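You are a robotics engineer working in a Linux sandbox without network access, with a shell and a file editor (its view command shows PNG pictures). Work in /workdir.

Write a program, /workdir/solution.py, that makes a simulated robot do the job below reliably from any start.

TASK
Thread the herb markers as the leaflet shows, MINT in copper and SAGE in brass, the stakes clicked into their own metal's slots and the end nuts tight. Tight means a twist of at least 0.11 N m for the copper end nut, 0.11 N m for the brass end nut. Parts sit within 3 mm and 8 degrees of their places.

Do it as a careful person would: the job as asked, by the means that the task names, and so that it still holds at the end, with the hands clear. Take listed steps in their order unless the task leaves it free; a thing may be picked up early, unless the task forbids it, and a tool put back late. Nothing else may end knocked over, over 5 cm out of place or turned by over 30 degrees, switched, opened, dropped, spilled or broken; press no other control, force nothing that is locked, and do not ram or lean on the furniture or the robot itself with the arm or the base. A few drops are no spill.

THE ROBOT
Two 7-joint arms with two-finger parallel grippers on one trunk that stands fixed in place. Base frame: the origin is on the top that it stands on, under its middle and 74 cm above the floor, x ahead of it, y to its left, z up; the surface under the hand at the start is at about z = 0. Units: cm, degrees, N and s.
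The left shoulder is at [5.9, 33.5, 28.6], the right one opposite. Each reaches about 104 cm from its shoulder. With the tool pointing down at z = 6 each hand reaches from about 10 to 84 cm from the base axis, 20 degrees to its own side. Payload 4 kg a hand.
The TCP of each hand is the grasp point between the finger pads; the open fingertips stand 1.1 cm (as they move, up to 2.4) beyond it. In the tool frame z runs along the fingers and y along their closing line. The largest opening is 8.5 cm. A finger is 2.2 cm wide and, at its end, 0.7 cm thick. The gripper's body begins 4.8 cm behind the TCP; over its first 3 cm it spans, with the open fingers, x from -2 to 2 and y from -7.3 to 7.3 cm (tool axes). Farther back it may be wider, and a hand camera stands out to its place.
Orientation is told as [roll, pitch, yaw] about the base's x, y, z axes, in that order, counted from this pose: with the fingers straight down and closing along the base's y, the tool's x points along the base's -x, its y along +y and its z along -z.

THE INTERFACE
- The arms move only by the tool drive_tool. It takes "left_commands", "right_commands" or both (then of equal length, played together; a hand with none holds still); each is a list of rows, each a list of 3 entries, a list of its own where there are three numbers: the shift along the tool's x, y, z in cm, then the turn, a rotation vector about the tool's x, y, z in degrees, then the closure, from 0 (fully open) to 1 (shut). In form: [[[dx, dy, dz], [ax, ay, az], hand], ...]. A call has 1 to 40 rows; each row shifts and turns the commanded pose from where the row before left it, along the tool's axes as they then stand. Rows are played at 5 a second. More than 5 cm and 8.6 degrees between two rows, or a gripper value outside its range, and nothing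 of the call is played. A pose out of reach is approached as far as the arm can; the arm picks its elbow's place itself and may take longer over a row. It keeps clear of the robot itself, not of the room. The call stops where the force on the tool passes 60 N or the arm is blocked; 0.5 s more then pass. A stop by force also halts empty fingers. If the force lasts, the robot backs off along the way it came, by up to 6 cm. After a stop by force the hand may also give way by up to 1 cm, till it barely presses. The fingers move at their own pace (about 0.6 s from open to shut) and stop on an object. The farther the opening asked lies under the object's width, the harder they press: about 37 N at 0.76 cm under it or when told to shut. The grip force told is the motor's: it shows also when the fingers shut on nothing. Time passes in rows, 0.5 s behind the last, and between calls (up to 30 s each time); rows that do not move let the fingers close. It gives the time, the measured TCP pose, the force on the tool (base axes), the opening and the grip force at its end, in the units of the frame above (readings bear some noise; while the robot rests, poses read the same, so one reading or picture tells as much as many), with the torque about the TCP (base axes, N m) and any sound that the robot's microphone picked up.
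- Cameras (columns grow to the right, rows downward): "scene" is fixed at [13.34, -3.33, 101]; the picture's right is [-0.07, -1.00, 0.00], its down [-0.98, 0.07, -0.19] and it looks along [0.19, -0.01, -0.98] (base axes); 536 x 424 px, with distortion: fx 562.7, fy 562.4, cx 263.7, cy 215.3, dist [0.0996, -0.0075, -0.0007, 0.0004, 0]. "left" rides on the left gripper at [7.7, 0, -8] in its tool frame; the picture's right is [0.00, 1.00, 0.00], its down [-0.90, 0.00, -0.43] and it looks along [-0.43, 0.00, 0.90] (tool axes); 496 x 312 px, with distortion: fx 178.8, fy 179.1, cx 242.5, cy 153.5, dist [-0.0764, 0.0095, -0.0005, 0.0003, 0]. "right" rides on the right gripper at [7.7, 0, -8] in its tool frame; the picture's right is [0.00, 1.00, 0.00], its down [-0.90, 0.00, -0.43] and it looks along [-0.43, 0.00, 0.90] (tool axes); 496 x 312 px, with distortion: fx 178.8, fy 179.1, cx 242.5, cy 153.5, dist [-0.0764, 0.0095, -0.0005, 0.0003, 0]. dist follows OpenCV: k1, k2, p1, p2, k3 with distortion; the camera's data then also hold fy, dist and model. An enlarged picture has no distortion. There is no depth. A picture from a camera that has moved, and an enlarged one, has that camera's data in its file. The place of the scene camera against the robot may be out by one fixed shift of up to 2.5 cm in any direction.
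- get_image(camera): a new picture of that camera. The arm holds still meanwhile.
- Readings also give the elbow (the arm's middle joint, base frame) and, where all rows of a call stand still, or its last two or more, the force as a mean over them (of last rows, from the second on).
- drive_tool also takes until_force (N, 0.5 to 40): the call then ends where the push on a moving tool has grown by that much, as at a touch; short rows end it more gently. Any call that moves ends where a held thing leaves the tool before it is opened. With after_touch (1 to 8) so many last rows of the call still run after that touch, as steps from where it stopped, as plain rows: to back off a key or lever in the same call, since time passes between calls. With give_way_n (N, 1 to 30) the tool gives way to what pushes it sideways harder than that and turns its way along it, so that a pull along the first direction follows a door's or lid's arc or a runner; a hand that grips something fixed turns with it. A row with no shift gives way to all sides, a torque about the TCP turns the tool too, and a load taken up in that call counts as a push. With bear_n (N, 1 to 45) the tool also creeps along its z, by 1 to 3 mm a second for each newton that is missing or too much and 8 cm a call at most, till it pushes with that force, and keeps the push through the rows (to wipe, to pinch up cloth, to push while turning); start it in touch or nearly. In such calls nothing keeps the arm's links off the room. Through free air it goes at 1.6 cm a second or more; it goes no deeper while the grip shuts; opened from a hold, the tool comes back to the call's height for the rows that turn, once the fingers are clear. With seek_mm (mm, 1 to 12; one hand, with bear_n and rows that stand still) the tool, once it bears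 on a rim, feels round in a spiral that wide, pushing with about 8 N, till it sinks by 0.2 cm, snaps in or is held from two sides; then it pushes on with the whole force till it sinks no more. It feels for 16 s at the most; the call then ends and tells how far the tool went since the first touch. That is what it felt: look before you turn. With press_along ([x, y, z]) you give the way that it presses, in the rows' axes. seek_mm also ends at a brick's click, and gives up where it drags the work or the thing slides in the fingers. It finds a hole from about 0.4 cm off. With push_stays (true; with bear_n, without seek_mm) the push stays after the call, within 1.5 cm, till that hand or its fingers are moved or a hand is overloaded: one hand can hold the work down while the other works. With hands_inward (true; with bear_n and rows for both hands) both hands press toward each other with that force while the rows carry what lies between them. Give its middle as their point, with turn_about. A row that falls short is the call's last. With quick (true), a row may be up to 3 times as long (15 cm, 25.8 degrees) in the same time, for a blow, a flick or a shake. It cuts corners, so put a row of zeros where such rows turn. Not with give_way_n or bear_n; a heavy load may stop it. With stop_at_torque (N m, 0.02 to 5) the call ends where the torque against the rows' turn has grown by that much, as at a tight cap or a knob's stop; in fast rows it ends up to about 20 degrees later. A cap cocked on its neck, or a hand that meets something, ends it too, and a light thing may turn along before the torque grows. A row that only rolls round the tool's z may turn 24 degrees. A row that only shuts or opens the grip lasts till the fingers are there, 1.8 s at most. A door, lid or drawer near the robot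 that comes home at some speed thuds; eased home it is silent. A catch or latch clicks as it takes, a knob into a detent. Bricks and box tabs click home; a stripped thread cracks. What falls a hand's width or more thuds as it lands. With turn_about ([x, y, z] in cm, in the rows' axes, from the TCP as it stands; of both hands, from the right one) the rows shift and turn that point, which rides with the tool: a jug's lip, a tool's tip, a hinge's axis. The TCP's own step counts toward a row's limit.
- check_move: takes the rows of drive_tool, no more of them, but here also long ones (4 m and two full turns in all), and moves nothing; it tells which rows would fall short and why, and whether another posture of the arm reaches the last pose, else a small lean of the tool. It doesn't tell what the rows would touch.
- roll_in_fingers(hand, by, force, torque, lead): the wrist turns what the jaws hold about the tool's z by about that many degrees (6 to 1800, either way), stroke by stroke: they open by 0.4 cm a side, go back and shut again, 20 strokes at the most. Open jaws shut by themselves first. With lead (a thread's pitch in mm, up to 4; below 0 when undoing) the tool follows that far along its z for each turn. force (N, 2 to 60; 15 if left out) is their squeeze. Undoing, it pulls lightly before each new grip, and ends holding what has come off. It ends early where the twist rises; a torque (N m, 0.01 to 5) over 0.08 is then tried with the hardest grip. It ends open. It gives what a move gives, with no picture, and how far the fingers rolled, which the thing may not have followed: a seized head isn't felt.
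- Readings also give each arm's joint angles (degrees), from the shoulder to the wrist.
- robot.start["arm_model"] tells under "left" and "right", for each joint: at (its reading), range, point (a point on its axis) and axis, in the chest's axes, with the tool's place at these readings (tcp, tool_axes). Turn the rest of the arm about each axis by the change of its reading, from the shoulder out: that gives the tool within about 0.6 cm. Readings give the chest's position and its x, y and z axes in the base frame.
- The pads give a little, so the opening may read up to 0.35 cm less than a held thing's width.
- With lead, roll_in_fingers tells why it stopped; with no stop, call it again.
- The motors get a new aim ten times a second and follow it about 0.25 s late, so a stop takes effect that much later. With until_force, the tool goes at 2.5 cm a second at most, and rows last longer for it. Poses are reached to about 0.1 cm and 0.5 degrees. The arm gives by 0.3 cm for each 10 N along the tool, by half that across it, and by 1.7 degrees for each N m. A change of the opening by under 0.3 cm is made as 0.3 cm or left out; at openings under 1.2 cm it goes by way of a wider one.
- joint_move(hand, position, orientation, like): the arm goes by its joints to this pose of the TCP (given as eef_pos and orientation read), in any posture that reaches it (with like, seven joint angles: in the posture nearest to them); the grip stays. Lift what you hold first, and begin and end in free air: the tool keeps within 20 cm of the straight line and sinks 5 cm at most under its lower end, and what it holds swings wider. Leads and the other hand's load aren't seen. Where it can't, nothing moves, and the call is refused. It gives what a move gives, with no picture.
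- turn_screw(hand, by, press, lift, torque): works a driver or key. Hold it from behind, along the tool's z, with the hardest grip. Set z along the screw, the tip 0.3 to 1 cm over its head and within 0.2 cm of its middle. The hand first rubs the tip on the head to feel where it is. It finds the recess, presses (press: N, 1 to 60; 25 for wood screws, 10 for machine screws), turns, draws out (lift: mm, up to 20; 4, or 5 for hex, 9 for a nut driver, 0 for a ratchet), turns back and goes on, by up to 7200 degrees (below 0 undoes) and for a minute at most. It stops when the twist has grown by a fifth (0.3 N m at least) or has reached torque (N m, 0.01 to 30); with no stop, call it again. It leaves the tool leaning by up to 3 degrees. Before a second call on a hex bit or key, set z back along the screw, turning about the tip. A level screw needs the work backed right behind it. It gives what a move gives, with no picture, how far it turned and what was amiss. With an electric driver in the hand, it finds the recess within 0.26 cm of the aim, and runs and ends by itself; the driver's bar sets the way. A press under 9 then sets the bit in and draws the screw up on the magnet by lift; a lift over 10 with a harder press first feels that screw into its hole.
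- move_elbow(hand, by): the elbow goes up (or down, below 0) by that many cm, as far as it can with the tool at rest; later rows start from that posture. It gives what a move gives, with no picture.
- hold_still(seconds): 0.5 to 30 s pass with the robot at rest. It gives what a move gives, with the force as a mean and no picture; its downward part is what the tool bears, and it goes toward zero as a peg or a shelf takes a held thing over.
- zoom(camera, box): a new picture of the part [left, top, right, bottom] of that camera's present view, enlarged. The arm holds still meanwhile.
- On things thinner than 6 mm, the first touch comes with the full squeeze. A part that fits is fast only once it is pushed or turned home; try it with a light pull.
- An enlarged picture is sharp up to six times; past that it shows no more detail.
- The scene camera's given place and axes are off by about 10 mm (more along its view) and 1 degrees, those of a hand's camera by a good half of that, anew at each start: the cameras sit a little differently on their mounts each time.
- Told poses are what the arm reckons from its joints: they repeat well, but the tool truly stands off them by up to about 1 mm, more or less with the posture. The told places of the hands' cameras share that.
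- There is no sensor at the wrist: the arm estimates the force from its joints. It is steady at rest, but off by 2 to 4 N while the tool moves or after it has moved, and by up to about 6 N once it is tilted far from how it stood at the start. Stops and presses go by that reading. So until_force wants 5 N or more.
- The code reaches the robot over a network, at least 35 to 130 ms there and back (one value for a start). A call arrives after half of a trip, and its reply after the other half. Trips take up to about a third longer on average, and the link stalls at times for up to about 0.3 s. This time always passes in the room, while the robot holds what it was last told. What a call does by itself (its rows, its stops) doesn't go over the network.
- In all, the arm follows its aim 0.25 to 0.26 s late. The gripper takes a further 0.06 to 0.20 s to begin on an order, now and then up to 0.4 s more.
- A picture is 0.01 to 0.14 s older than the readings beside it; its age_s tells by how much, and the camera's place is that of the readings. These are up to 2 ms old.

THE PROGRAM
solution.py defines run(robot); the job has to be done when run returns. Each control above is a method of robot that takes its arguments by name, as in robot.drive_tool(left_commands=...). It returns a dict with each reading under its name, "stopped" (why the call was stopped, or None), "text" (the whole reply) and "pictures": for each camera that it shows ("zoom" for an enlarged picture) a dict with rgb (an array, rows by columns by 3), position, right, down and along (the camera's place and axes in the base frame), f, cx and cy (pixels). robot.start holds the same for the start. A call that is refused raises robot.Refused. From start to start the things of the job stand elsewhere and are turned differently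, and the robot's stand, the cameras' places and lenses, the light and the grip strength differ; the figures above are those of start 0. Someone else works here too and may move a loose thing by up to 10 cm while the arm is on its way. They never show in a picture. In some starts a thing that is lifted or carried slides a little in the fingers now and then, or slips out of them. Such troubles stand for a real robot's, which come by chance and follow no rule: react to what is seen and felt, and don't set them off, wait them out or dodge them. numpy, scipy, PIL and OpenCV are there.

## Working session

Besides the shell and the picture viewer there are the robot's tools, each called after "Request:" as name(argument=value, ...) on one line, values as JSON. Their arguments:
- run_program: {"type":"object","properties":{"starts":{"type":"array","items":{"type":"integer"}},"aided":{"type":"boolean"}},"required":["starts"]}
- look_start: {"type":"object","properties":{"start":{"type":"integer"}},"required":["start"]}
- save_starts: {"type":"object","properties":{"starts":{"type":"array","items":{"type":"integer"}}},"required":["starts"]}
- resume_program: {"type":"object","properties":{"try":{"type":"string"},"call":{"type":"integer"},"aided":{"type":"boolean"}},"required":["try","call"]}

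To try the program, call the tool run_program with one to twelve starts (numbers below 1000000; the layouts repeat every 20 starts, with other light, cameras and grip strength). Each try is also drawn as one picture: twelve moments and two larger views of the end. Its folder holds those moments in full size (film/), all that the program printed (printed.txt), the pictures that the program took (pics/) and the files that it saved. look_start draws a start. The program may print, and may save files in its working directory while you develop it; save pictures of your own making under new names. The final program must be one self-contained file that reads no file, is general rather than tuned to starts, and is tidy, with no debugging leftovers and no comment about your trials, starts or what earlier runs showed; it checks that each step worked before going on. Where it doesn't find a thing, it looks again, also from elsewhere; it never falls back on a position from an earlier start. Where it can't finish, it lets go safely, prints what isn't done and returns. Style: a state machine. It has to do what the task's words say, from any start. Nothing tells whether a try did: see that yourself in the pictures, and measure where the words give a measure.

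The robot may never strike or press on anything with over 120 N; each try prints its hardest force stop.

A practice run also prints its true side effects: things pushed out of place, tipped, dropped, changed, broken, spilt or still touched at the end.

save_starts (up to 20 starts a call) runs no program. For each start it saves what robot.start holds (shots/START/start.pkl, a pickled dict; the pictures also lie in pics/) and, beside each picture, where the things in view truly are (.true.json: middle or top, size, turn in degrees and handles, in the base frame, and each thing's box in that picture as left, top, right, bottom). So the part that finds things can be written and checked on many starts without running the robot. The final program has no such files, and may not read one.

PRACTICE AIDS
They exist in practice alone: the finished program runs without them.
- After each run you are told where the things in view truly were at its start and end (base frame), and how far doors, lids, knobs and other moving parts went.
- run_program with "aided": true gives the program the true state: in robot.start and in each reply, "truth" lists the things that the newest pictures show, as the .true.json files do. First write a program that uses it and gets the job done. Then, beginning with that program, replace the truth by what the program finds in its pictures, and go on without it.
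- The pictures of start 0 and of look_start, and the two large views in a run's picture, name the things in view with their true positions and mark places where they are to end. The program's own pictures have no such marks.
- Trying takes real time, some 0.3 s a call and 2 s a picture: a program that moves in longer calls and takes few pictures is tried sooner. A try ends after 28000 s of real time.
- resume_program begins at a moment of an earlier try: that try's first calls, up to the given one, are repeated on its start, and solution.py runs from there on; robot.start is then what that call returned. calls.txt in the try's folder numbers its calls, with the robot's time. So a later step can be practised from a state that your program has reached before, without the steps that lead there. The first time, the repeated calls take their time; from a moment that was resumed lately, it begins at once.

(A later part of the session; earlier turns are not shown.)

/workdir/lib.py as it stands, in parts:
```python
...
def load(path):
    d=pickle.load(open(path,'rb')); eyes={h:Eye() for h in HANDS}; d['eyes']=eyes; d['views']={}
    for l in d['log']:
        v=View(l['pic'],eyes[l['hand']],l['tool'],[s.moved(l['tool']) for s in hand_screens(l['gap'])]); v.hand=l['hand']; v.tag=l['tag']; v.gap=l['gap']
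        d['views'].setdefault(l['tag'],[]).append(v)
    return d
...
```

```bash
cd /workdir; cat dev/x_dev.py dev/x_resume.py dev/x3.py dev/x4.py dev/x5.py; cat lib.py mock.py t6.py t7.py
```

```text
import pickle, time
np.set_printoptions(precision=2,suppress=True,linewidth=170)
class Dev:
    def __init__(s,robot): s.rig=Rig(robot); s.log=[]; s.truth={}; s.note()
    def note(s):
        for t in s.rig.state.get('truth',[]):
            key=t['name'] if 'glass' not in t['name'] else 'glass%d_%d'%(round(t['centre'][0]),round(t['centre'][1]))
            s.truth[key]=t
    def look(s,tag,h,pts,spare):
        rig=s.rig; v=rig.look(h,pts,spare); s.note(); s.log.append(dict(tag=tag,hand=h,pic=rig.state['pictures']['zoom'],tool=rig.tool(h),gap=rig.gap(h),joints=rig.joints(h),eye=rig.eyes[h].error,truth=rig.state.get('truth'))); return v
    def say(s,tag,h):
        rig=s.rig; t=rig.state['text']; print(tag,rig.tool(h)[:3,3],'F',rig.force(h),'gap',rig.gap(h),'|',[l for l in t.split('\n') if not l.startswith(('left_','right_','chest','time_s','left joints','right joints'))])
    def room(s):
        rig=s.rig; t=dict(yaw=-90,centre=[s.truth['copper marker stake']['centre'][0]+23 if 'gx' not in s.truth else s.truth['gx']+23,0,13.3]); L=pose(turn(Z,t['yaw']+90),t['centre'])@pose(turn(Y,30),(-9.65,0,-13.25))
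        rig.things['leaflet']=[Block.between((0,-29,0),(6,33,30.6),L)]
        rig.things['wall']=[Block.between((-50,55,0),(100,90,150))]
        jig=s.truth['threading jig']; J=pose(turn(Z,jig['yaw']),jig['centre']+np.array([0,0,3.7]))
        rig.things['jig']=[Block.between((-8,-3.2,-7.4),(8,3.2,0),J)]; return J
    def calib(s,h,J):
        rig=s.rig; vs=[]
        for yaw,lean in ((-60,0),(-150,0),(-240,0),(-180,25),(-90,-20),(0,20)):
            T=rig.viewpoint(J[:3,3],20,yaw+(30 if h=='left' else 0),lean)
            try:
                if rig.hand_room(h,T)[0]<2: raise Setback('room')
                rig.travel(h,T)
            except Setback as e: print(h,yaw,lean,e); continue
            vs.append(s.look('jig',h,carry(J,grid((-8,8),(-3.2,3.2),[0])),.7))
        J,a=settle_eye(vs,J); print('jig',h,J[:3,3],heading(J[:3,0]),a)
        cols=[vs[0].colours(carry(J,[(k*4.5+1.3,1,0),(k*4.5-1.3,-1,0)])).mean(0) for k in (1,-1)]
        yel=[(c[1]-c[2])/(c[0]-c[2]) for c in cols]
        return J@pose(turn(Z,180)) if yel[0]>yel[1] else J
def delta(F,F2): d=inverse(F)@F2; return np.r_[d[:3,3],np.degrees(Rotation.from_matrix(d[:3,:3]).as_rotvec())]
def run(robot):
    if 'arm_model' not in robot.start or len(robot.start.get('pictures',{}))<3:
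        print('resumed',[k for k in robot.start if not k.startswith(('left','right'))]); pics={h:robot.get_image(camera=h)['pictures'][h] for h in HANDS}
        robot.start={'arm_model':MODEL,**robot.start,'pictures':pics}
    d=Dev(robot)
    try: body(d,d.rig,d.truth,d.look,d.say)
    finally: pickle.dump(dict(log=d.log,truth=d.truth),open('log.pkl','wb'))
STATE={'left': ([[-0.5942, 0.8043, 0.0, 30.2206], [-0.8043, -0.5942, 0.0, 0.2583], [0.0, -0.0, 1.0, 7.3431], [0.0, 0.0, 0.0, 1.0]], [[0.99997, -0.00293, -0.00705, -0.25084], [0.00292, 0.99999, -0.00172, 0.38664], [0.00706, 0.0017, 0.99997, 0.18766], [0.0, 0.0, 0.0, 1.0]]), 'right': ([[-0.6016, 0.7988, 0.0, 30.249], [-0.7988, -0.6016, 0.0, 0.3016], [0.0, -0.0, 1.0, 7.3647], [0.0, 0.0, 0.0, 1.0]], [[0.99982, -0.0143, -0.01222, 0.33617], [0.01438, 0.99987, 0.00669, 0.79045], [0.01212, -0.00686, 0.9999, -0.13803], [0.0, 0.0, 0.0, 1.0]])}
MODEL={'left': {'at': [-35.73, 30.4, -82.51, 98.37, 30.72, 79.08, 127.86], 'range': [[-175.0, 175.0], [-126.0, 126.0], [-175.0, 175.0], [2.0, 145.0], [-175.0, 175.0], [-117.0, 117.0], [-175.0, 175.0]], 'point': [[6.0, 33.0, -12.83], [5.69, 33.44, 0.0], [13.96, 40.17, 18.15], [22.21, 46.0, 36.61], [34.39, 29.48, 32.96], [40.77, 21.26, 30.94], [40.73, 21.27, 14.19]], 'axis': [[0.0, 0.0, -1.0], [-0.5839, 0.8118, 0.0], [0.4108, 0.2955, 0.8625], [0.618, 0.6052, -0.5018], [0.6034, -0.7743, -0.1908], [0.7888, 0.6147, -0.0003], [-0.0011, 0.0009, -1.0]], 'slides': [False, False, False, False, False, False, False], 'tcp': [40.72, 21.28, -0.01], 'tool_axes': [[-1.0, -0.0012, 0.0011], [-0.0012, 1.0, 0.0009], [-0.0011, 0.0009, -1.0]]}, 'right': {'at': [-36.76, 34.79, -80.9, 82.5, 34.29, 90.96, 138.49], 'range': [[-175.0, 175.0], [-126.0, 126.0], [-175.0, 175.0], [2.0, 145.0], [-175.0, 175.0], [-117.0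, 117.0], [-175.0, 175.0]], 'point': [[6.0, -33.0, -12.83], [5.68, -33.43, 0.0], [14.91, -41.13, 17.28], [24.17, -47.92, 34.92], [39.43, -33.72, 35.65], [47.35, -26.68, 35.84], [47.34, -26.66, 19.09]], 'axis': [[0.0, 0.0, 1.0], [0.5985, 0.8011, 0.0], [-0.4571, 0.3415, -0.8213], [-0.555, 0.612, 0.5634], [-0.7487, -0.6627, -0.0178], [-0.6628, 0.7488, 0.0001], [-0.0007, -0.0007, 1.0]], 'slides': [False, False, False, False, False, False, False], 'tcp': [47.35, -26.65, 4.89], 'tool_axes': [[-1.0, 0.0001, -0.0007], [0.0001, 1.0, 0.0007], [0.0007, 0.0007, -1.0]]}}
def body(d,rig,truth,look,say):
    J=d.room(); Js={}
    rig.park('left'); Js['right']=d.calib('right',J); rig.park('right'); Js['left']=J=d.calib('left',J); rig.park('left')
    print('STATE',repr({h:(Js[h].round(4).tolist(),rig.eyes[h].error.round(5).tolist()) for h in HANDS}))
    def ball(held): return np.c_[carry(held,np.outer(np.linspace(-BLADE,ROD_TIP,12),Z)),np.full(12,.5)]
    for metal,side in (('copper',1),('brass',-1)):
        h='right'; c=np.array(truth[metal+' marker stake']['centre']); S=pose(np.column_stack([Y,Z,X]),c-1.9*X)
        G=pose(np.column_stack([-Z,X,-Y]),(0,fingertip(1.8)-.7,.6)); T=S@G; pre=shifted(T,Z*7)
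        rig.grip(h,3.2); rig.travel(h,pre,rig.posture(h,[pre,T])[0])
        look('stake_pre',h,carry(S,[(0,0,-BLADE),(0,0,4)]),1)
        rig.go(h,T); say('at',h); look('stake_at',h,carry(S,[(0,0,-BLADE),(0,0,4)]),1)
        rig.grip(h,0); say('gripped',h); rig.go(h,shifted(T,Z*8)); say('lifted',h)
        held=inverse(G)
        def inhand(tag,h,free):
            nonlocal held
            F=rig.tool(h)@held; v=look(tag,h,carry(F,[(0,0,-BLADE),(0,0,2)]),1)
            F2,a=fit(STAKE,F,[v],free,(.3,.2,.1,.05)); print(tag,delta(F,F2),a); held=inverse(rig.tool(h))@F2
        inhand('stake_held',h,(.1,.3,.3,3,1,5)); rig.loads[h]=ball(held)
        best=None; t0=time.time()
        for x,y,yaw,th,flip in itertools.product((30,36),(-18,-8),(0,25,-25),(35,50),(1,-1)):
            M=pose(turn(Z,yaw)@turn(X,-th)@turn(Z,180),(x,y,22))
            K=pose(np.column_stack([-flip*X,flip*Y,-Z]),(0,0,ROD_TIP+PALM+.6)); Tg=M@inverse(held); Tr=M@K; Tp=Tr@pose(place=(0,0,-8))
            if min(clearance(place_balls(Tg,np.vstack([hand_balls(2),rig.loads[h]])),rig.blocks()).min(),clearance(place_balls([Tr,Tp],hand_balls(2)),rig.blocks()).min())<2: continue
            qg,cg=rig.posture('right',[Tg]); qr,cr=rig.posture('left',[Tp,Tr])
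            if best is None or cg+cr<best[0]: best=(cg+cr,(x,y,yaw,th,flip),qg,qr,M,K,Tg,Tr,Tp)
        print('handover',best[:4],time.time()-t0); _,_,qg,qr,M,K,Tg,Tr,Tp=best
        rig.travel(h,Tg,qg); h='left'; rig.grip(h,2.5); rig.travel(h,Tp,qr)
        v=look('hand_pre',h,carry(M,[(0,0,-BLADE),(0,0,ROD_TIP)]),1); F2,a=fit(STAKE,M,[v],(.3,.3,.3,3,3,5),(.3,.2,.1,.05)); print('seen by left',delta(M,F2),a)
        rig.go(h,Tr); say('at rod',h); look('hand_at',h,carry(M,[(0,0,-BLADE),(0,0,ROD_TIP)]),1)
        rig.grip(h,0); say('both',h); say('both','right')
        rig.grip('right',3.5); rig.loads['right']=NO_LOAD; rig.go('right',Tg@pose(place=(0,0,-6))); rig.park('right')
        held=inverse(K); inhand('stake_left',h,(.3,.05,.3,.5,3,8)); rig.loads[h]=ball(held)
        best=None
        for yaw in (0,180):
            seat=J@pose(turn(Z,yaw),(side*4.5,0,0)); Ts=[shifted(seat,Z*z)@inverse(held) for z in (BLADE+3.5,BLADE,0)]
            q,cost=rig.posture(h,Ts); print(yaw,q,cost,rig.hand_room(h,Ts,load=NO_LOAD))
            if q is not None and (best is None or cost<best[0]): best=(cost,q,seat,Ts)
        _,q,seat,Ts=best
        rig.travel(h,Ts[0],q); inhand('stake_hover',h,(.3,.05,.3,.5,3,8))
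        rig.go(h,shifted(seat,Z*(BLADE+.6))@inverse(held)); say('hover',h)
        v=look('stake_slot',h,carry(seat,grid((-2,2),(-1.6,1.6),[0,2])),.3)
        J2,a=fit(JIG,J,[v],(.3,.3,.01,.01,.01,.01),(.15,.08,.05)); print('jig again',J2[:3,3]-J[:3,3],a)
        for z in (BLADE-.3,BLADE-1,BLADE-2,2,.6,.3,0,-.3,-.6,-.9,-1.2,-1.5,-1.8,-2.1):
            goal=shifted(seat,Z*z)@inverse(held); rig.glide(h,goal,step=.4); rig.aims[h]=goal if not rig.state['stopped'] else rig.tool(h)
            say('in %.1f (%.2f)'%(z,(rig.tool(h)@held)[2,3]-J[2,3]),h)
            if rig.state['stopped'] or abs(rig.force(h)[2])>45: break
        look('stake_in',h,carry(seat,grid((-2,2),(-1.6,1.6),[0,2])),.3)
        rig.grip(h,2.5); rig.loads[h]=NO_LOAD; say('open',h)
        rig.go(h,shifted(rig.aims[h],Z*11))
        look('stake_done',h,carry(seat,[(0,0,0),(0,0,ROD_TIP)]),2); print(truth[metal+' marker stake'])
        rig.things[metal]=[Block.capsule(seat[:3,3],carry(seat,Z*ROD_TIP),.9)]
        rig.park(h)
def body(d,rig,truth,look,say):
    Js={h:np.array(STATE[h][0]) for h in HANDS}
    for h in HANDS: rig.eyes[h].error=np.array(STATE[h][1])
    rig.call('get_image',camera='scene'); d.note(); truth['gx']=33; d.room()
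    rods={h:carry(Js[h],(4.5,0,10.4)) for h in HANDS}
    rig.things['copper']=[Block.capsule(rods['left']-10*Z,rods['left']-.6*Z,.9)]
    def best_of(h,options):
        r=[(rig.posture(h,Ts),Ts) for Ts in options if rig.hand_room(h,Ts[0])[0]>0.5]; (q,c),Ts=min(r,key=lambda x:x[0][1]); return q,Ts
    def pick(h,t,depth,shape,yaws):
        c=np.array(t['centre']); top=t['foot_top_z'][1]
        z=top-depth+fingertip(1.8)
        q,Ts=best_of(h,[[pose(downward(y),(c[0],c[1],z+dz)) for dz in (6,0)] for y in yaws])
        rig.grip(h,3.4); rig.travel(h,Ts[0],q); look('pre',h,c,1.6); rig.go(h,Ts[1]); look('at',h,c,1.6); rig.grip(h,0); say('grip',h); look('gripped',h,c,1.6)
        held=inverse(rig.tool(h))@pose(turn(Z,t['yaw']),c); rig.go(h,shifted(Ts[1],Z*6))
        F=rig.tool(h)@held; v=look('held',h,F[:3,3],1.4); F2,a=fit(shape,F,[v],(.2,.05,.1,.5,3,1),axes=rig.tool(h)[:3,:3]); print('in hand',(inverse(rig.tool(h))@F2)[:3,3],held[:3,3],a)
        held[1,3]=0; rig.loads[h]=np.array([[*held[:3,3],1.3]]); return held
    def thread(h,held,half,seat_z,off,quarter=90):
        rod=rods[h]; yaw0=heading(Js[h][:3,0]); back=inverse(held)
        def T(y,z): return pose(downward(y),np.array([rod[0],rod[1],z])-downward(y)@(held[:3,3]+off*Y))
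        q,Ts=best_of(h,[[T(y,rod[2]+half+3),T(y,rod[2]+half+1),T(y,rod[2]+half-.6),T(y,max(seat_z,rod[2]+PALM-held[2,3]+.3))] for y in yaw0+np.arange(0,360,90)])
        rig.travel(h,Ts[0],q); look('over3',h,[rod,rod+3.9*Z],1.2); rig.go(h,Ts[1]); look('over1',h,[rod,rod+1.9*Z],1.2); say('over',h)
        return Ts
    stack=8.8
    h='right'; t=[t for k,t in truth.items() if 'glass' in k and t['centre'][0]>40][0]
    todo=[('right',t,GLASS,.6,.9,0)]+[('left',truth[c+' letter bead'],CUBE,.9,1.1,o) for c,o in (('teal',0),('yellow',.1),('red',.17),('purple',.25))]
    for h,t,shape,half,depth,off in todo:
        print('---',t['name'],off); rig.park(HANDS[1-HANDS.index(h)])
        held=pick(h,t,depth,shape,t['yaw']+np.arange(0,360,90)); Ts=thread(h,held,half,stack+half+.1,off)
        ok=rig.glide(h,Ts[2],step=.2,until_force=6); say('touch %s bottom %.2f'%(ok,(rig.tool(h)@held)[2,3]-half),h); look('on',h,rods[h],1.6)
        if not ok:
            rig.drive(h,rig.rest_rows(h,5),bear_n=8,seek_mm=4); rig.aims[h]=rig.tool(h); say('seek',h); look('sought',h,rods[h],1.6)
        goal=rig.aims[h].copy(); goal[2,3]=Ts[3][2,3]
        ok=rig.glide(h,goal,step=.5,until_force=6); say('down %s bottom %.2f of %.2f'%(ok,(rig.tool(h)@held)[2,3]-half,stack),h); look('down',h,(rig.tool(h)@held)[:3,3],1.6)
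        rig.grip(h,3); say('open',h); rig.loads[h]=NO_LOAD; look('open',h,(rig.tool(h)@held)[:3,3],1.6)
        goal=rig.aims[h].copy(); goal[2,3]=rods[h][2]+5; rig.go(h,goal); look('after',h,[rods[h],rods[h]-10*Z],1.5); stack+=2*half
        print([(x['name'],x['centre'],x['yaw'],x['tilt']) for x in rig.state['truth'] if x['centre'][2]>5])
    h='left'; rig.travel('right',pose(downward(0),(40,-55,30))); t=truth['copper end nut']; print(t)
    if t['tilt']>5: t=truth['brass end nut']
    held=pick(h,t,1.5,NUT,np.arange(0,360,30)); Ts=thread(h,held,.9,17,0)
    ok=rig.glide(h,Ts[2],step=.2,until_force=6); say('touch %s bottom %.2f'%(ok,(rig.tool(h)@held)[2,3]-.9),h); look('nut_on',h,rods[h],1.6)
def body(d,rig,truth,look,say):
    h='left'; rig.eyes[h].error=np.array(STATE[h][1]); rig.closures[h]=1-rig.gap(h)/8.5; rod=np.array([27.6,-3.3,17.8])
    def tr(): return [(x['name'][:4],x['yaw']) for x in rig.state['truth'] if x['centre'][2]>10]
    for by,tq in ((200,.05),(45,.05),(45,.05),(45,.05),(90,.08),(90,.11),(90,.11),(90,.14),(90,.17),(90,.17),(90,.2),(90,.25),(90,.3),(90,.5)):
        y=rig.state['left_orientation'][2]; r=rig.call('roll_in_fingers',hand=h,by=by,force=15,torque=tq,lead=.8); t=r['text'].split('chest axes')[-1].split('\n')[1:]; y=rig.state['left_orientation'][2]-y
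        look('n',h,rod,1.6); print(by,tq,round(y,1),t,tr())
# offline helpers (dev only)
import glob, pickle, os
for f in sorted(glob.glob('/workdir/dev/[a-w]_*.py')): exec(compile(open(f).read(),f,'exec'))
from montage import montage
np.set_printoptions(precision=2,suppress=True,linewidth=170)
def bgr(a): return np.ascontiguousarray(np.clip(a,0,255).astype(np.uint8)[...,::-1])
def ortho(v,x0,x1,y0,y1,z=0,res=.25):
    xs=np.arange(x1,x0,-res); ys=np.arange(y1,y0,-res); P=grid(xs,ys,[z]).reshape(len(xs),len(ys),3)
    im=bgr(v.colours(P,v.rgb)); at=v.project(P); loc=carry(inverse(v.frame),P)
    im[~((at>=0)&(at<v.size)).all(-1)|(loc[...,2]<.35*np.linalg.norm(loc,axis=-1))]=0
    for x in range(int(np.ceil(x0/10))*10,int(x1),10): cv2.line(im,(0,int((x1-x)/res)),(8,int((x1-x)/res)),(0,0,255)); cv2.putText(im,str(x),(8,int((x1-x)/res)+3),0,.35,(0,0,255))
    for y in range(int(np.ceil(y0/10))*10,int(y1),10): cv2.line(im,(int((y1-y)/res),im.shape[0]-1),(int((y1-y)/res),im.shape[0]-30),(0,0,255)); cv2.putText(im,str(y),(int((y1-y)/res)+1,im.shape[0]-3),0,.35,(0,0,255))
    return im
def load(path):
    d=pickle.load(open(path,'rb')); eyes={h:Eye() for h in HANDS}; d['eyes']=eyes; d['views']={}
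    for l in d['log']:
        v=View(l['pic'],eyes[l['hand']],l['tool'],[s.moved(l['tool']) for s in hand_screens(l['gap'])]); v.hand=l['hand']; v.tag=l['tag']; v.gap=l['gap']
        d['views'].setdefault(l['tag'],[]).append(v)
    return d
def overlay(v,shape,frame,col=(0,255,0),im=None,k=1):
    if im is None: im=cv2.resize(bgr(v.rgb),None,fx=k,fy=k,interpolation=cv2.INTER_CUBIC)
    _,at,n=shape.drawn(frame,v)
    for p in at: cv2.circle(im,tuple(np.round(((p+.5)*k-.5)*16).astype(int)),14,col,-1,cv2.LINE_AA,4)
    return im
def crop(v,im,P,half,k=1,out=200):
    c=(v.project(np.array(P))+.5)*k-.5; h=half*v.scale(P)*k; s=out/(2*h)
    return cv2.warpAffine(im,np.array([[s,0,out/2-c[0]*s],[0,s,out/2-c[1]*s]]),(out,out),flags=cv2.INTER_AREA)
def dims(make,p0,items,iters=3,reach=.06,names=None):
    """items: (frame, views, freedom, eye). alternates pose fits with a joint linear step on the dimensions."""
    p=np.array(p0,float)
    for it in range(iters):
        S=make(p); H=np.eye(len(p))*10; g=np.zeros(len(p)); q=[]
        for item in items:
            fr,views,free,eye=item
            fr,a=fit(S,fr,views,free,(reach,reach*.7),eye=eye); item[0]=fr; q.append(a); Js=[];rs=[];ws=[]
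            for v in views:
                px=max(reach*v.scale(fr[:3,3]),2); pts,n,t,c,off=edges_near(S,fr,v,px)
                if len(pts)<5: continue
                f=lambda P,F=fr:(v.project(carry(F,P))*n).sum(1); base=f(pts); cols=[]; e=carry(inverse(fr),v.place); P0=S.outline(e)[0]
                idx=[np.argmin(np.linalg.norm(P0-x,axis=1)) for x in pts]
                for k in range(len(p)):
                    P1=make(p+1e-5*np.eye(len(p))[k]).outline(e)[0]
                    cols.append((f(P1[idx])-base)/1e-5 if len(P1)==len(P0) else base*0)
                cols+=[(f(pts,fr@nudge(1e-5*e6))-base)/1e-5 for e6 in np.eye(6)]
                if eye:
                    e0=eye.error
                    for e6 in np.eye(6): eye.error=e0@nudge(1e-5*e6); cols.append((f(pts)-base)/1e-5)
                    eye.error=e0
                Js.append(np.column_stack(cols)); rs.append(off); ws.append(c/(1+(off/(px/2))**2)**2)
            J=np.vstack(Js); r=np.concatenate(rs); w=np.concatenate(ws); A=(J.T*w)@J; b=(J.T*w)@r; n_=len(p)
            sp=np.array(list(free)+([.8,.8,.8,1,1,1] if eye else []))*np.resize([1,1,1]+[np.pi/180]*3,J.shape[1]-n_)
            Bi=np.linalg.inv(A[n_:,n_:]+np.diag(sp**-2.)); H+=A[:n_,:n_]-A[:n_,n_:]@Bi@A[n_:,:n_]; g+=b[:n_]-A[:n_,n_:]@Bi@b[n_:]
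        p=p+np.linalg.solve(H,g); print(np.array2string(p,precision=3),'agree',np.round(np.mean(q),2),np.round(np.min(q),2))
    return p
def loadall(ss=(0,1,3,4,5,6,7,8,9)):
    E=pickle.load(open('/workdir/data/eyes.pkl','rb')); D={}
    for s in ss:
        D[s]=load(f'/workdir/data/{s}.pkl')
        for h in HANDS: D[s]['eyes'][h].error=E[s][h]
    return D

def start_views(s,d):
    st=pickle.load(open(f'/workdir/shots/{s}/start.pkl','rb')); out=[]
    st=d['start']
    for h in HANDS:
        T=pose(Rotation.from_euler("xyz",st[h+"_orientation"],degrees=True).as_matrix()@DOWN,st[h+"_eef_pos"])
        out.append(View(st['pictures'][h],d['eyes'][h],T,[b.moved(T) for b in hand_screens(8.5)]))
    return out
def parts_of(d): return {k:t for k,t in d['truth'].items() if ('bead' in k or 'glass' in k or 'nut' in k) and 'board' not in k}
# kinematic stand-in for the robot (dev only)
from lib import *
class Mock:
    class Refused(Exception): pass
    def __init__(s,start):
        s.start=pickle.load(open(f'/workdir/shots/{start}/start.pkl','rb')); s.st=dict(s.start)
        s.truth=pickle.load(open(f'/workdir/data/{start}.pkl','rb'))['truth'] if start!=2 else {}
        s.start['truth']=list(s.truth.values())
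        chest=pose(np.array(s.st["chest axes"]).T,s.st["chest position"]); s.arms={h:Arm(s.st["arm_model"][h],chest) for h in HANDS}; s.t=0; s.n=0
        s.mount={h:inverse(s.tool(h))@View(s.start['pictures'][h],Eye()).told for h in HANDS}
    def tool(s,h): return pose(Rotation.from_euler("xyz",s.st[h+"_orientation"],degrees=True).as_matrix()@DOWN,s.st[h+"_eef_pos"])
    def put(s,h,T,q):
        s.st[h+'_eef_pos']=T[:3,3].tolist(); s.st[h+'_orientation']=Rotation.from_matrix(T[:3,:3]@DOWN).as_euler('xyz',degrees=True).tolist(); s.st[h+'_joint angles']=list(q)
    def reply(s,**k): s.n+=1; return {**s.st,'stopped':None,'text':'','time_s':s.t,**k}
    def joint_move(s,hand,position,orientation,like):
        s.t+=1+np.abs(np.array(like)-s.st[hand+'_joint angles']).max()/19
        s.put(hand,pose(Rotation.from_euler("xyz",orientation,degrees=True).as_matrix()@DOWN,position),like); return s.reply()
    def drive_tool(s,left_commands=None,right_commands=None,**o):
        for h,rows in (('left',left_commands),('right',right_commands)):
            if not rows: continue
            assert len(rows)<=40
            T=s.tool(h); s.t+=.5+len(rows)/5
            for d,a,c in rows:
                assert np.linalg.norm(d)<=5 and (np.linalg.norm(a)<=8.6 or (abs(a[0])+abs(a[1])<1e-9 and abs(a[2])<=24)) and 0<=c<=1,(d,a,c)
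                T=T@nudge(np.r_[d,np.radians(a)])
            Q=s.arms[h].postures(T,np.arange(-80,100,2.)); q=Q[np.argmin(np.abs(Q-s.st[h+'_joint angles']).sum(1))]
            s.put(h,T,q); s.st[h+'_finger_gap']=8.5*(1-c) if c<.99 else 1.8
        return s.reply()
    def zoom(s,camera,box):
        C=s.tool(camera)@s.mount[camera]
        return s.reply(pictures={'zoom':dict(rgb=np.random.randint(0,255,(312,496,3)).astype(np.uint8),position=C[:3,3],right=C[:3,0],down=C[:3,1],along=C[:3,2],f=179.,cx=248,cy=156)})
    def get_image(s,camera): return s.reply(truth=list(s.truth.values()))
    def hold_still(s,seconds): return s.reply()
    def roll_in_fingers(s,**k): return s.reply()
import sys,lib
from mock import *
g=lib.__dict__
for f in sys.argv[2:]: exec(compile(open(f'dev/{f}.py').read(),f,'exec'),g)
g['settle_eye']=lambda vs,J:(J,1); g['fit']=lambda S,F,*a,**k:(F,1)
r=Mock(int(sys.argv[1])); d=g['Dev'](r); rig=d.rig
try: g['body'](d,rig,d.truth,d.look,lambda *a:None)
except Exception:
    import traceback; traceback.print_exc(); tb=sys.exc_info()[2]
    while tb.tb_next: tb=tb.tb_next
    L=tb.tb_frame.f_locals
    if 'posture' in L: print(rig.hand_room(L['hand'],L['goal']),rig.arm_room(L['hand'],L['posture']),len(L['firsts']),len(L['lasts']),L['start'],L['posture'])
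print(r.t,r.n)
from lib import *
import sys
d=load(sys.argv[1]+'/log.pkl'); ims=[]
for l in d['log']:
    if any(l['tag'].startswith(t) for t in sys.argv[4:]):
        im=bgr(l['pic']['rgb']); cv2.putText(im,l['tag'],(4,14),0,.5,(0,255,255)); ims.append(im)
montage(ims,'v/m.png',int(sys.argv[2]),float(sys.argv[3]))
```

View /workdir/start0/pics/000_scene.png

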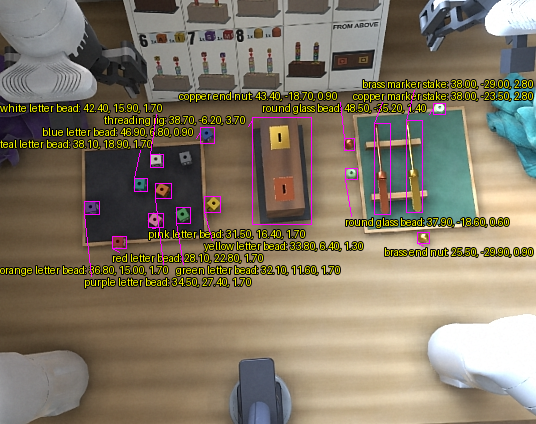

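```bash
cd /workdir; for f in t12 t13 t21 t24; do echo "## $f"; cat $f.py; done; cat dev/x2.py; ls runs | tail -30; ls shots shots/0 shots/0/pics
```

```text
## t12
from lib import *
import time
D=loadall(); R={}
for s,d in D.items():
    t0=time.time(); T=d['truth']; vs=d['views']['survey']+d['views']['middle']; sv=start_views(s,d)
    J,a=find_level(JIG,vs,(8,-30),(58,30),JIG_TOP,np.arange(0,180,3.)); t1=time.time()
    print(s,'jig',J[:2,3]-T['threading jig']['centre'][:2],round(wrap(heading(J[:,0])-T['threading jig']['yaw'],180),1),round(a,2),end=' ')
    B={}
    for h,n,v in (('left','black bead board',vs[0]),('right','green bead board',vs[1])):
        B[h],a=find_board(h,[v,vs[2]]); print(h,B[h][:2,3]-T[n]['centre'][:2],round(wrap(heading(B[h][:,0])-T[n]['yaw'],90),1),round(a,2),end=' ')
    t2=time.time(); L,a=find_leaflet(sv); t=T['leaflet']
    print('leaf',L[:2,3]-carry(pose(turn(Z,t['yaw']+90),t['centre']),(-9.65,0,0))[:2],round(heading(L[:,1])-90-t['yaw']-90,1),round(a,2),'t %.1f %.1f %.1f'%(t1-t0,t2-t1,time.time()-t2))
    R[s]=dict(J=J,B=B,L=L)
pickle.dump(R,open('data/scene.pkl','wb'))
## t13
from lib import *
import time,sys
D=loadall(); R=pickle.load(open('data/scene.pkl','rb')); ims=[]
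for s,d in D.items():
    r=R[s]; T=d['truth']; vs=d['views']['survey']+d['views']['middle']; sv=start_views(s,d)
    jig=[Block.between((-8.1,-3.3,-7.4),(8.1,3.3,0),r['J']),Block.between((-8.8,-4.5,-7.4),(8.8,4.5,-6.9),r['J'])]
    leaf=[Block.between((0,-21,0),(20,21,30.6),r['L'])]
    boards=[Block.between((-a,-b,-.8),(a,b,0),r['B'][h]) for h,(a,b) in BOARD_HALVES.items()]
    H=Heaps(vs+sv,jig+leaf+boards)
    P=parts_of(d); C=np.array([t['centre'] for t in P.values()]); best=np.zeros(len(C)); err=np.zeros(len(C)); fp=[]
    t0=time.time()
    for v in vs[:2]:
        sp=[q for q in spots_in(v,LOW,HIGH,jig[:1]+leaf) if H.distance(q[0])>0]
        im=bgr(v.rgb)
        for p,c,k in sp:
            dd=np.linalg.norm(C[:,:2]-p[:2],axis=1); i=dd.argmin()
            if dd[i]<1.2:
                if k>best[i]: best[i]=k; err[i]=dd[i]
            else: fp.append(k)
            at=tuple(np.round(v.project(p)).astype(int)); cv2.circle(im,at,9,(0,255,0) if dd[i]<1.2 else (0,0,255)); 
            if dd[i]>=1.2: cv2.putText(im,'%d'%(100*k),at,0,.35,(0,255,255))
        G=grid(np.arange(0,70,1.),np.arange(-70,65,1.),[1.5]); 
        for p in G[H.distance(G)<0]: cv2.circle(im,tuple(np.round(v.project(p*(1,1,0))).astype(int)),1,(255,255,255))
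        if str(s) in sys.argv[1:]: ims.append(im)
    o=np.argsort(best)[:4]; print(s,[(list(P)[i][:6],float(round(best[i],2))) for i in o],'err',err.max().round(2),'fp',len(fp),np.sort(fp)[::-1][:8],round(time.time()-t0,1))
montage(ims,'v/m.png',4,1)
## t21
from lib import *
import shutil
D=loadall(); E={}
for s,d in D.items():
    E[s]={}; t=d['truth']['threading jig']
    for h in HANDS:
        old=d['eyes'][h].error; d['eyes'][h].error=np.eye(4)
        J=pose(turn(Z,t['yaw']),np.array(t['centre'])+(0,0,3.7))
        vs=[v for v in d['views']['jig'] if v.hand==h]; J,a=settle_eye(vs,J); y0=heading(J[:,0]); z0=J[2,3]
        more=[v for v in d['views']['survey']+d['views']['middle']+start_views(s,d)[HANDS.index(h):][:1] if v.eye is d['eyes'][h]]
        J,a=fit(JIG,J,vs+more*6,(1,1,1,.01,.01,2),(.12,.08,.06,.04,.04),eye=d['eyes'][h]); E[s][h]=d['eyes'][h].error
        print(s,h,'yaw %.2f -> %.2f (true %d) z %.2f -> %.2f'%(y0,heading(J[:,0]),t['yaw'],z0,J[2,3]),J[:2,3]-t['centre'][:2],round(a,2))
pickle.dump(E,open('data/eyes.pkl','wb'))
## t24
from lib import *
import time,sys,io,contextlib
D=loadall(); rng=np.random.default_rng(0); R=pickle.load(open('data/scene.pkl','rb')); M={}
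L=dict(red='M',yellow='I',pink='N',teal='T',purple='S',orange='A',green='G',blue='E',white='O',grey='R')
t0=time.time(); n=0
def floors(s,p):
    dd=min(Block.between((-a,-b,-9),(a,b,9),R[s]['B'][h]).distance(p) for h,(a,b) in BOARD_HALVES.items())
    return [0] if dd>1.7 else [.8] if dd<-.6 else [0,.8]
for s,d in D.items():
    for k,t in parts_of(d).items():
        if k not in d['views']: continue
        vs=d['views'][k]; c=np.array(t['centre']); p=c+rng.normal(0,.25,3); buf=io.StringIO(); n+=1
        with contextlib.redirect_stdout(buf): r=recognise(vs,p,tint_at(d['views']['survey'][int(c[1]<0):][:1],c+rng.normal(0,.1,3)),floors(s,p))
        want=L[k.split()[0]]+' bead' if 'letter' in k else 'glass bead' if 'glass' in k else k
        for part in buf.getvalue().split('    ')[1:]:
            w=part.split(); M.setdefault((w[0],want.split()[-1] if 'letter' not in k else 'cube'),[]).append(float(w[-2]))
        if r is None: print(s,k,t['tilt'],'NONE',buf.getvalue()); continue
        kind,F,level=r; a=min(angle_between(F[:3,:3]@u,Z) for u in kind.ups)
        if kind.name!=want or abs(a-t['tilt'])>6 or np.linalg.norm((F[:3,3]-c)*(1,1,.5))>.3: print(s,k,t['tilt'],round(a),F[:3,3]-c,buf.getvalue())
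print((time.time()-t0)/n,{k:(min(v),max(v)) for k,v in M.items()})

import pickle, time
np.set_printoptions(precision=2,suppress=True,linewidth=170)
def run(robot):
    rig=Rig(robot); log=[]; truth={}
    def note():
        for t in rig.state.get('truth',[]):
            key=t['name'] if 'glass' not in t['name'] else 'glass%d_%d'%(round(t['centre'][0]),round(t['centre'][1]))
            truth[key]=t
    def look(tag,h,pts,spare):
        rig.look(h,pts,spare); note(); log.append(dict(tag=tag,hand=h,pic=rig.state['pictures']['zoom'],tool=rig.tool(h),gap=rig.gap(h),joints=rig.joints(h)))
    note(); t0=time.time()
    gx=[t for k,t in truth.items() if 'stake' in k][0]['centre'][0]
    rig.things['leaflet']=[Block.capsule((gx+27,-40,0),(gx+27,40,0),12),Block.between((gx+28,-90,0),(gx+60,90,28))]
    rig.things['wall']=[Block.between((-50,55,0),(100,90,150))]
    rig.things['work']=[Block.between((10,-15,0),(50,15,7.4))]
    for h in HANDS:
        s=rig.arms[h].side
        c=np.array([30,23*s,0]); rig.travel(h,rig.viewpoint(c,45,0,11)); look('survey',h,c+grid((-21,21),(-30,30),[0]),0)
        rig.park(h)
    for h in HANDS:
        s=rig.arms[h].side
        if h=='left':
            c=np.array([31,0,4]); rig.travel(h,rig.viewpoint(c,41,0,11)); look('middle',h,c+grid((-20,20),(-30,30),[0]),0)
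        jig=truth['threading jig']; J=pose(turn(Z,jig['yaw']),jig['centre']+np.array([0,0,3.7]))
        for yaw,lean in ((-30,0),(-120,0),(-210,0),(-270,0),(-180,25),(-90,-20),(0,25)):
            T=rig.viewpoint(J[:3,3],20,yaw-(30 if h=='right' else 0),lean)
            try:
                if rig.hand_room(h,T)[0]<2: raise Setback('room')
                rig.travel(h,T)
            except Setback as e: print(h,yaw,lean,e); continue
            look('jig',h,carry(J,grid((-8,8),(-3.2,3.2),[0])),.7)
        for k,t in list(truth.items()):
            c=np.array(t['centre'])
            if c[1]*s<0 or not any(w in k for w in ('bead','glass','nut','stake')) or 'board' in k or 'grey' in k: continue
            best=None
            for yaw,lean in itertools.product(range(-180,180,45),(0,15,30,-15)):
                Ts=[rig.viewpoint(c,22,yaw,lean,a) for a in (-5,5)]
                if rig.hand_room(h,Ts).min()<2: continue
                q,cost=rig.posture(h,Ts); cost+=abs(lean)/30
                if q is not None and (best is None or cost<best[0]): best=(cost,q,Ts,yaw,lean)
            try:
                rig.travel(h,best[2][0],best[1]); pts=c+np.outer((-8.3,8.3) if 'stake' in k else (0,),X)
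                look(k,h,pts,1.5); rig.go(h,best[2][1]); look(k,h,pts,1.5)
            except Setback as e: print(k,e)
        rig.park(h)
    print('real',time.time()-t0)
    pickle.dump(dict(log=log,truth=truth,start=robot.start),open('log.pkl','wb'))
002_start0
003_start3
004_start3
005_start3
006_start3
007_start0
007_start1
007_start2
007_start4
007_start5
007_start6
007_start7
007_start8
007_start9
008_start0
008_start3
009_start0
009_start3
010_start0
010_start3
011_start3
012_start3
013_start3
014_start3
015_start3
016_start3
shots:
0
1
2
3
4
5
6
7
8
9

shots/0:
pics
start.pkl

shots/0/pics:
000_left.json
000_left.png
000_left.true.json
000_right.json
000_right.png
000_right.true.json
000_scene.json
000_scene.png
000_scene.true.json
```

```bash
cd /workdir; python3 - <<'E'
import pickle
for s in (0,1,3,4,5,6,7,8,9):
    d=pickle.load(open(f'data/{s}.pkl','rb'))
    print('start',s,[ (l['tag'],l['hand']) for l in d['log']][:14] if s==0 else '')
    for k,t in d['truth'].items():
        if s in (0,) or not ('letter' in k or 'board' in k): print('   ',k,t['centre'],t.get('yaw'),t.get('tilt'), t if s==0 and ('stake' in k or 'blue' in k) else '')
E
```

```text
start 0 [('survey', 'left'), ('survey', 'right'), ('middle', 'left'), ('jig', 'left'), ('jig', 'left'), ('jig', 'left'), ('jig', 'left'), ('jig', 'left'), ('jig', 'left'), ('jig', 'left'), ('teal letter bead', 'left'), ('teal letter bead', 'left'), ('pink letter bead', 'left'), ('pink letter bead', 'left')]
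    threading jig [38.7, -6.2, 3.7] 1.0 0 
    glass48_-35 [48.5, -35.2, 1.4] 125.0 0 
    teal letter bead [38.1, 18.9, 1.7] 172.0 0 
    pink letter bead [31.5, 16.4, 1.7] 53.0 0 
    yellow letter bead [33.8, 6.4, 1.3] 43.0 22 
    red letter bead [28.1, 22.8, 1.7] 85.0 0 
    glass38_-19 [37.9, -18.6, 0.6] -98.0 0 
    blue letter bead [46.9, 6.8, 0.9] 118.0 0 {'name': 'blue letter bead', 'centre': [46.9, 6.8, 0.9], 'size': [1.8, 1.8, 1.8], 'yaw': 118.0, 'tilt': 0, 'foot_top_z': [0.0, 1.8]}
    green letter bead [32.1, 11.6, 1.7] -154.0 0 
    orange letter bead [36.8, 15.0, 1.7] -122.0 0 
    purple letter bead [34.5, 27.4, 1.7] 97.0 0 
    copper marker stake [38.0, -23.5, 2.8] -90.0 90 {'name': 'copper marker stake', 'centre': [38.0, -23.5, 2.8], 'size': [1.8, 1.8, 16.6], 'yaw': -90.0, 'tilt': 90, 'foot_top_z': [1.9, 3.7]}
    copper end nut [43.4, -18.7, 0.9] -30.0 0 
    brass marker stake [38.0, -29.0, 2.8] -90.0 90 {'name': 'brass marker stake', 'centre': [38.0, -29.0, 2.8], 'size': [1.8, 1.8, 16.6], 'yaw': -90.0, 'tilt': 90, 'foot_top_z': [1.9, 3.7]}
    brass end nut [25.5, -29.9, 0.9] 120.0 0 
    white letter bead [42.4, 15.9, 1.7] -87.0 0 
    green bead board [37.9, -30.0, 1.3] -90.0 0 
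    grey letter bead [42.4, 10.7, 1.7] -80.0 0 
    leaflet [63.3, -3.9, 13.3] -91.0 0 
    black bead board [36.9, 18.5, 0.4] -90.0 0 
    teal t-shirt [43.0, -53.7, 3.2] None None 
start 1 
    threading jig [27.6, -6.2, 3.7] 82.0 0 
    glass21_-33 [21.2, -33.1, 1.4] 96.0 0 
    glass21_-19 [21.1, -18.6, 0.6] 133.0 0 
    copper marker stake [28.0, -23.5, 2.8] -90.0 90 
    copper end nut [35.5, -33.6, 1.7] -143.0 0 
    brass marker stake [28.0, -29.0, 2.8] -90.0 90 
    brass end nut [25.6, -38.4, 1.7] -51.0 0 
    leaflet [52.4, 4.5, 13.3] -89.0 0 
    purple cloth [41.8, 43.3, 1.6] None None 
    teal t-shirt [33.0, -53.7, 3.2] None None 
start 3 
    threading jig [30.3, 0.3, 3.7] 54.0 0 
    glass42_-36 [42.3, -36.2, 0.6] 81.0 0 
    glass26_-36 [26.0, -36.4, 0.6] -95.0 0 
    copper marker stake [33.0, -18.5, 2.8] -90.0 90 
    copper end nut [24.0, -29.9, 1.7] -153.0 0 
    brass marker stake [33.0, -24.0, 2.8] -90.0 90 
    brass end nut [24.3, -13.6, 0.9] -146.0 0 
    teal t-shirt [38.0, -48.7, 3.2] None None 
    leaflet [57.4, 0.7, 13.3] -90.0 0 
    purple cloth [46.7, 48.4, 1.6] None None 
start 4 
    threading jig [29.8, -10.8, 3.7] 164.0 0 
    glass16_-24 [16.1, -23.7, 0.6] 12.0 0 
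    glass24_-34 [23.8, -34.5, 1.4] -112.0 0 
    copper marker stake [28.3, -25.2, 2.8] -90.0 90 
    copper end nut [34.3, -41.2, 1.7] -32.0 0 
    brass marker stake [28.3, -30.7, 2.8] -90.0 90 
    brass end nut [43.0, -34.7, 0.8] -145.0 88 
    leaflet [52.0, -6.1, 13.3] -91.0 0 
    teal t-shirt [33.0, -53.7, 3.2] None None 
    purple cloth [41.8, 43.3, 1.6] None None 
start 5 
    threading jig [25.1, -1.9, 3.7] -52.0 0 
    glass18_-28 [18.4, -27.7, 1.4] -69.0 0 
    glass16_-16 [15.6, -15.9, 0.9] 90.0 90 
    copper marker stake [28.0, -18.5, 2.8] -90.0 90 
    copper end nut [29.1, -36.6, 0.8] -177.0 90 
    brass marker stake [28.0, -24.0, 2.8] -90.0 90 
    brass end nut [22.0, -33.4, 1.7] 75.0 0 
    leaflet [51.9, 1.6, 13.3] -91.0 0 
    teal t-shirt [33.0, -48.7, 3.2] None None 
start 6 
    threading jig [35.1, -7.4, 3.7] -97.0 0 
    glass35_-39 [34.7, -39.4, 1.4] -30.0 0 
    glass20_-25 [20.1, -25.3, 0.9] 77.0 90 
    copper marker stake [33.0, -23.5, 2.8] -90.0 90 
    copper end nut [30.0, -32.4, 1.7] -75.0 0 
    brass marker stake [33.0, -29.0, 2.8] -90.0 90 
    brass end nut [42.1, -39.9, 1.7] -104.0 0 
    leaflet [56.1, 0.9, 13.3] -91.0 0 
    purple cloth [46.8, 43.3, 1.6] None None 
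    teal t-shirt [38.0, -53.7, 3.2] None None 
start 7 
    threading jig [39.2, 0.6, 3.7] -156.0 0 
    glass44_-14 [43.8, -13.9, 0.6] 57.0 0 
    glass35_-15 [35.4, -15.0, 0.9] 177.0 90 
    copper marker stake [38.6, -19.4, 2.8] -90.0 90 
    copper end nut [26.2, -18.3, 0.9] -3.0 0 
    brass marker stake [38.6, -24.9, 2.8] -90.0 90 
    brass end nut [42.5, -28.9, 1.7] 168.0 0 
    teal t-shirt [43.0, -48.7, 3.2] None None 
    leaflet [62.4, -6.6, 13.3] -87.0 0 
start 8 
    threading jig [29.5, 7.5, 3.7] -14.0 0 
    glass37_-9 [37.2, -9.3, 0.9] -177.0 90 
    copper marker stake [28.0, -13.5, 2.8] -90.0 90 
    copper end nut [26.6, -31.1, 0.9] -137.0 0 
    brass marker stake [28.0, -19.0, 2.8] -90.0 90 
    brass end nut [39.8, -15.3, 0.9] -104.0 0 
    leaflet [52.7, 11.4, 13.3] -89.0 0 
    glass17_-22 [17.1, -22.2, 1.4] 39.0 0 
    teal t-shirt [33.0, -43.7, 3.2] None None 
start 9 
    threading jig [28.9, -2.1, 3.7] -19.0 0 
    glass39_-41 [39.3, -41.1, 0.6] 166.0 0 
    copper marker stake [28.0, -23.5, 2.8] -90.0 90 
    copper end nut [28.4, -37.9, 1.7] 14.0 0 
    brass marker stake [28.0, -29.0, 2.8] -90.0 90 
    brass end nut [23.0, -33.1, 1.7] 116.0 0 
    leaflet [53.1, -7.7, 13.3] -90.0 0 
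    glass17_-19 [17.3, -19.3, 1.0] -178.0 37 
    teal t-shirt [33.0, -53.7, 3.2] None None 
```

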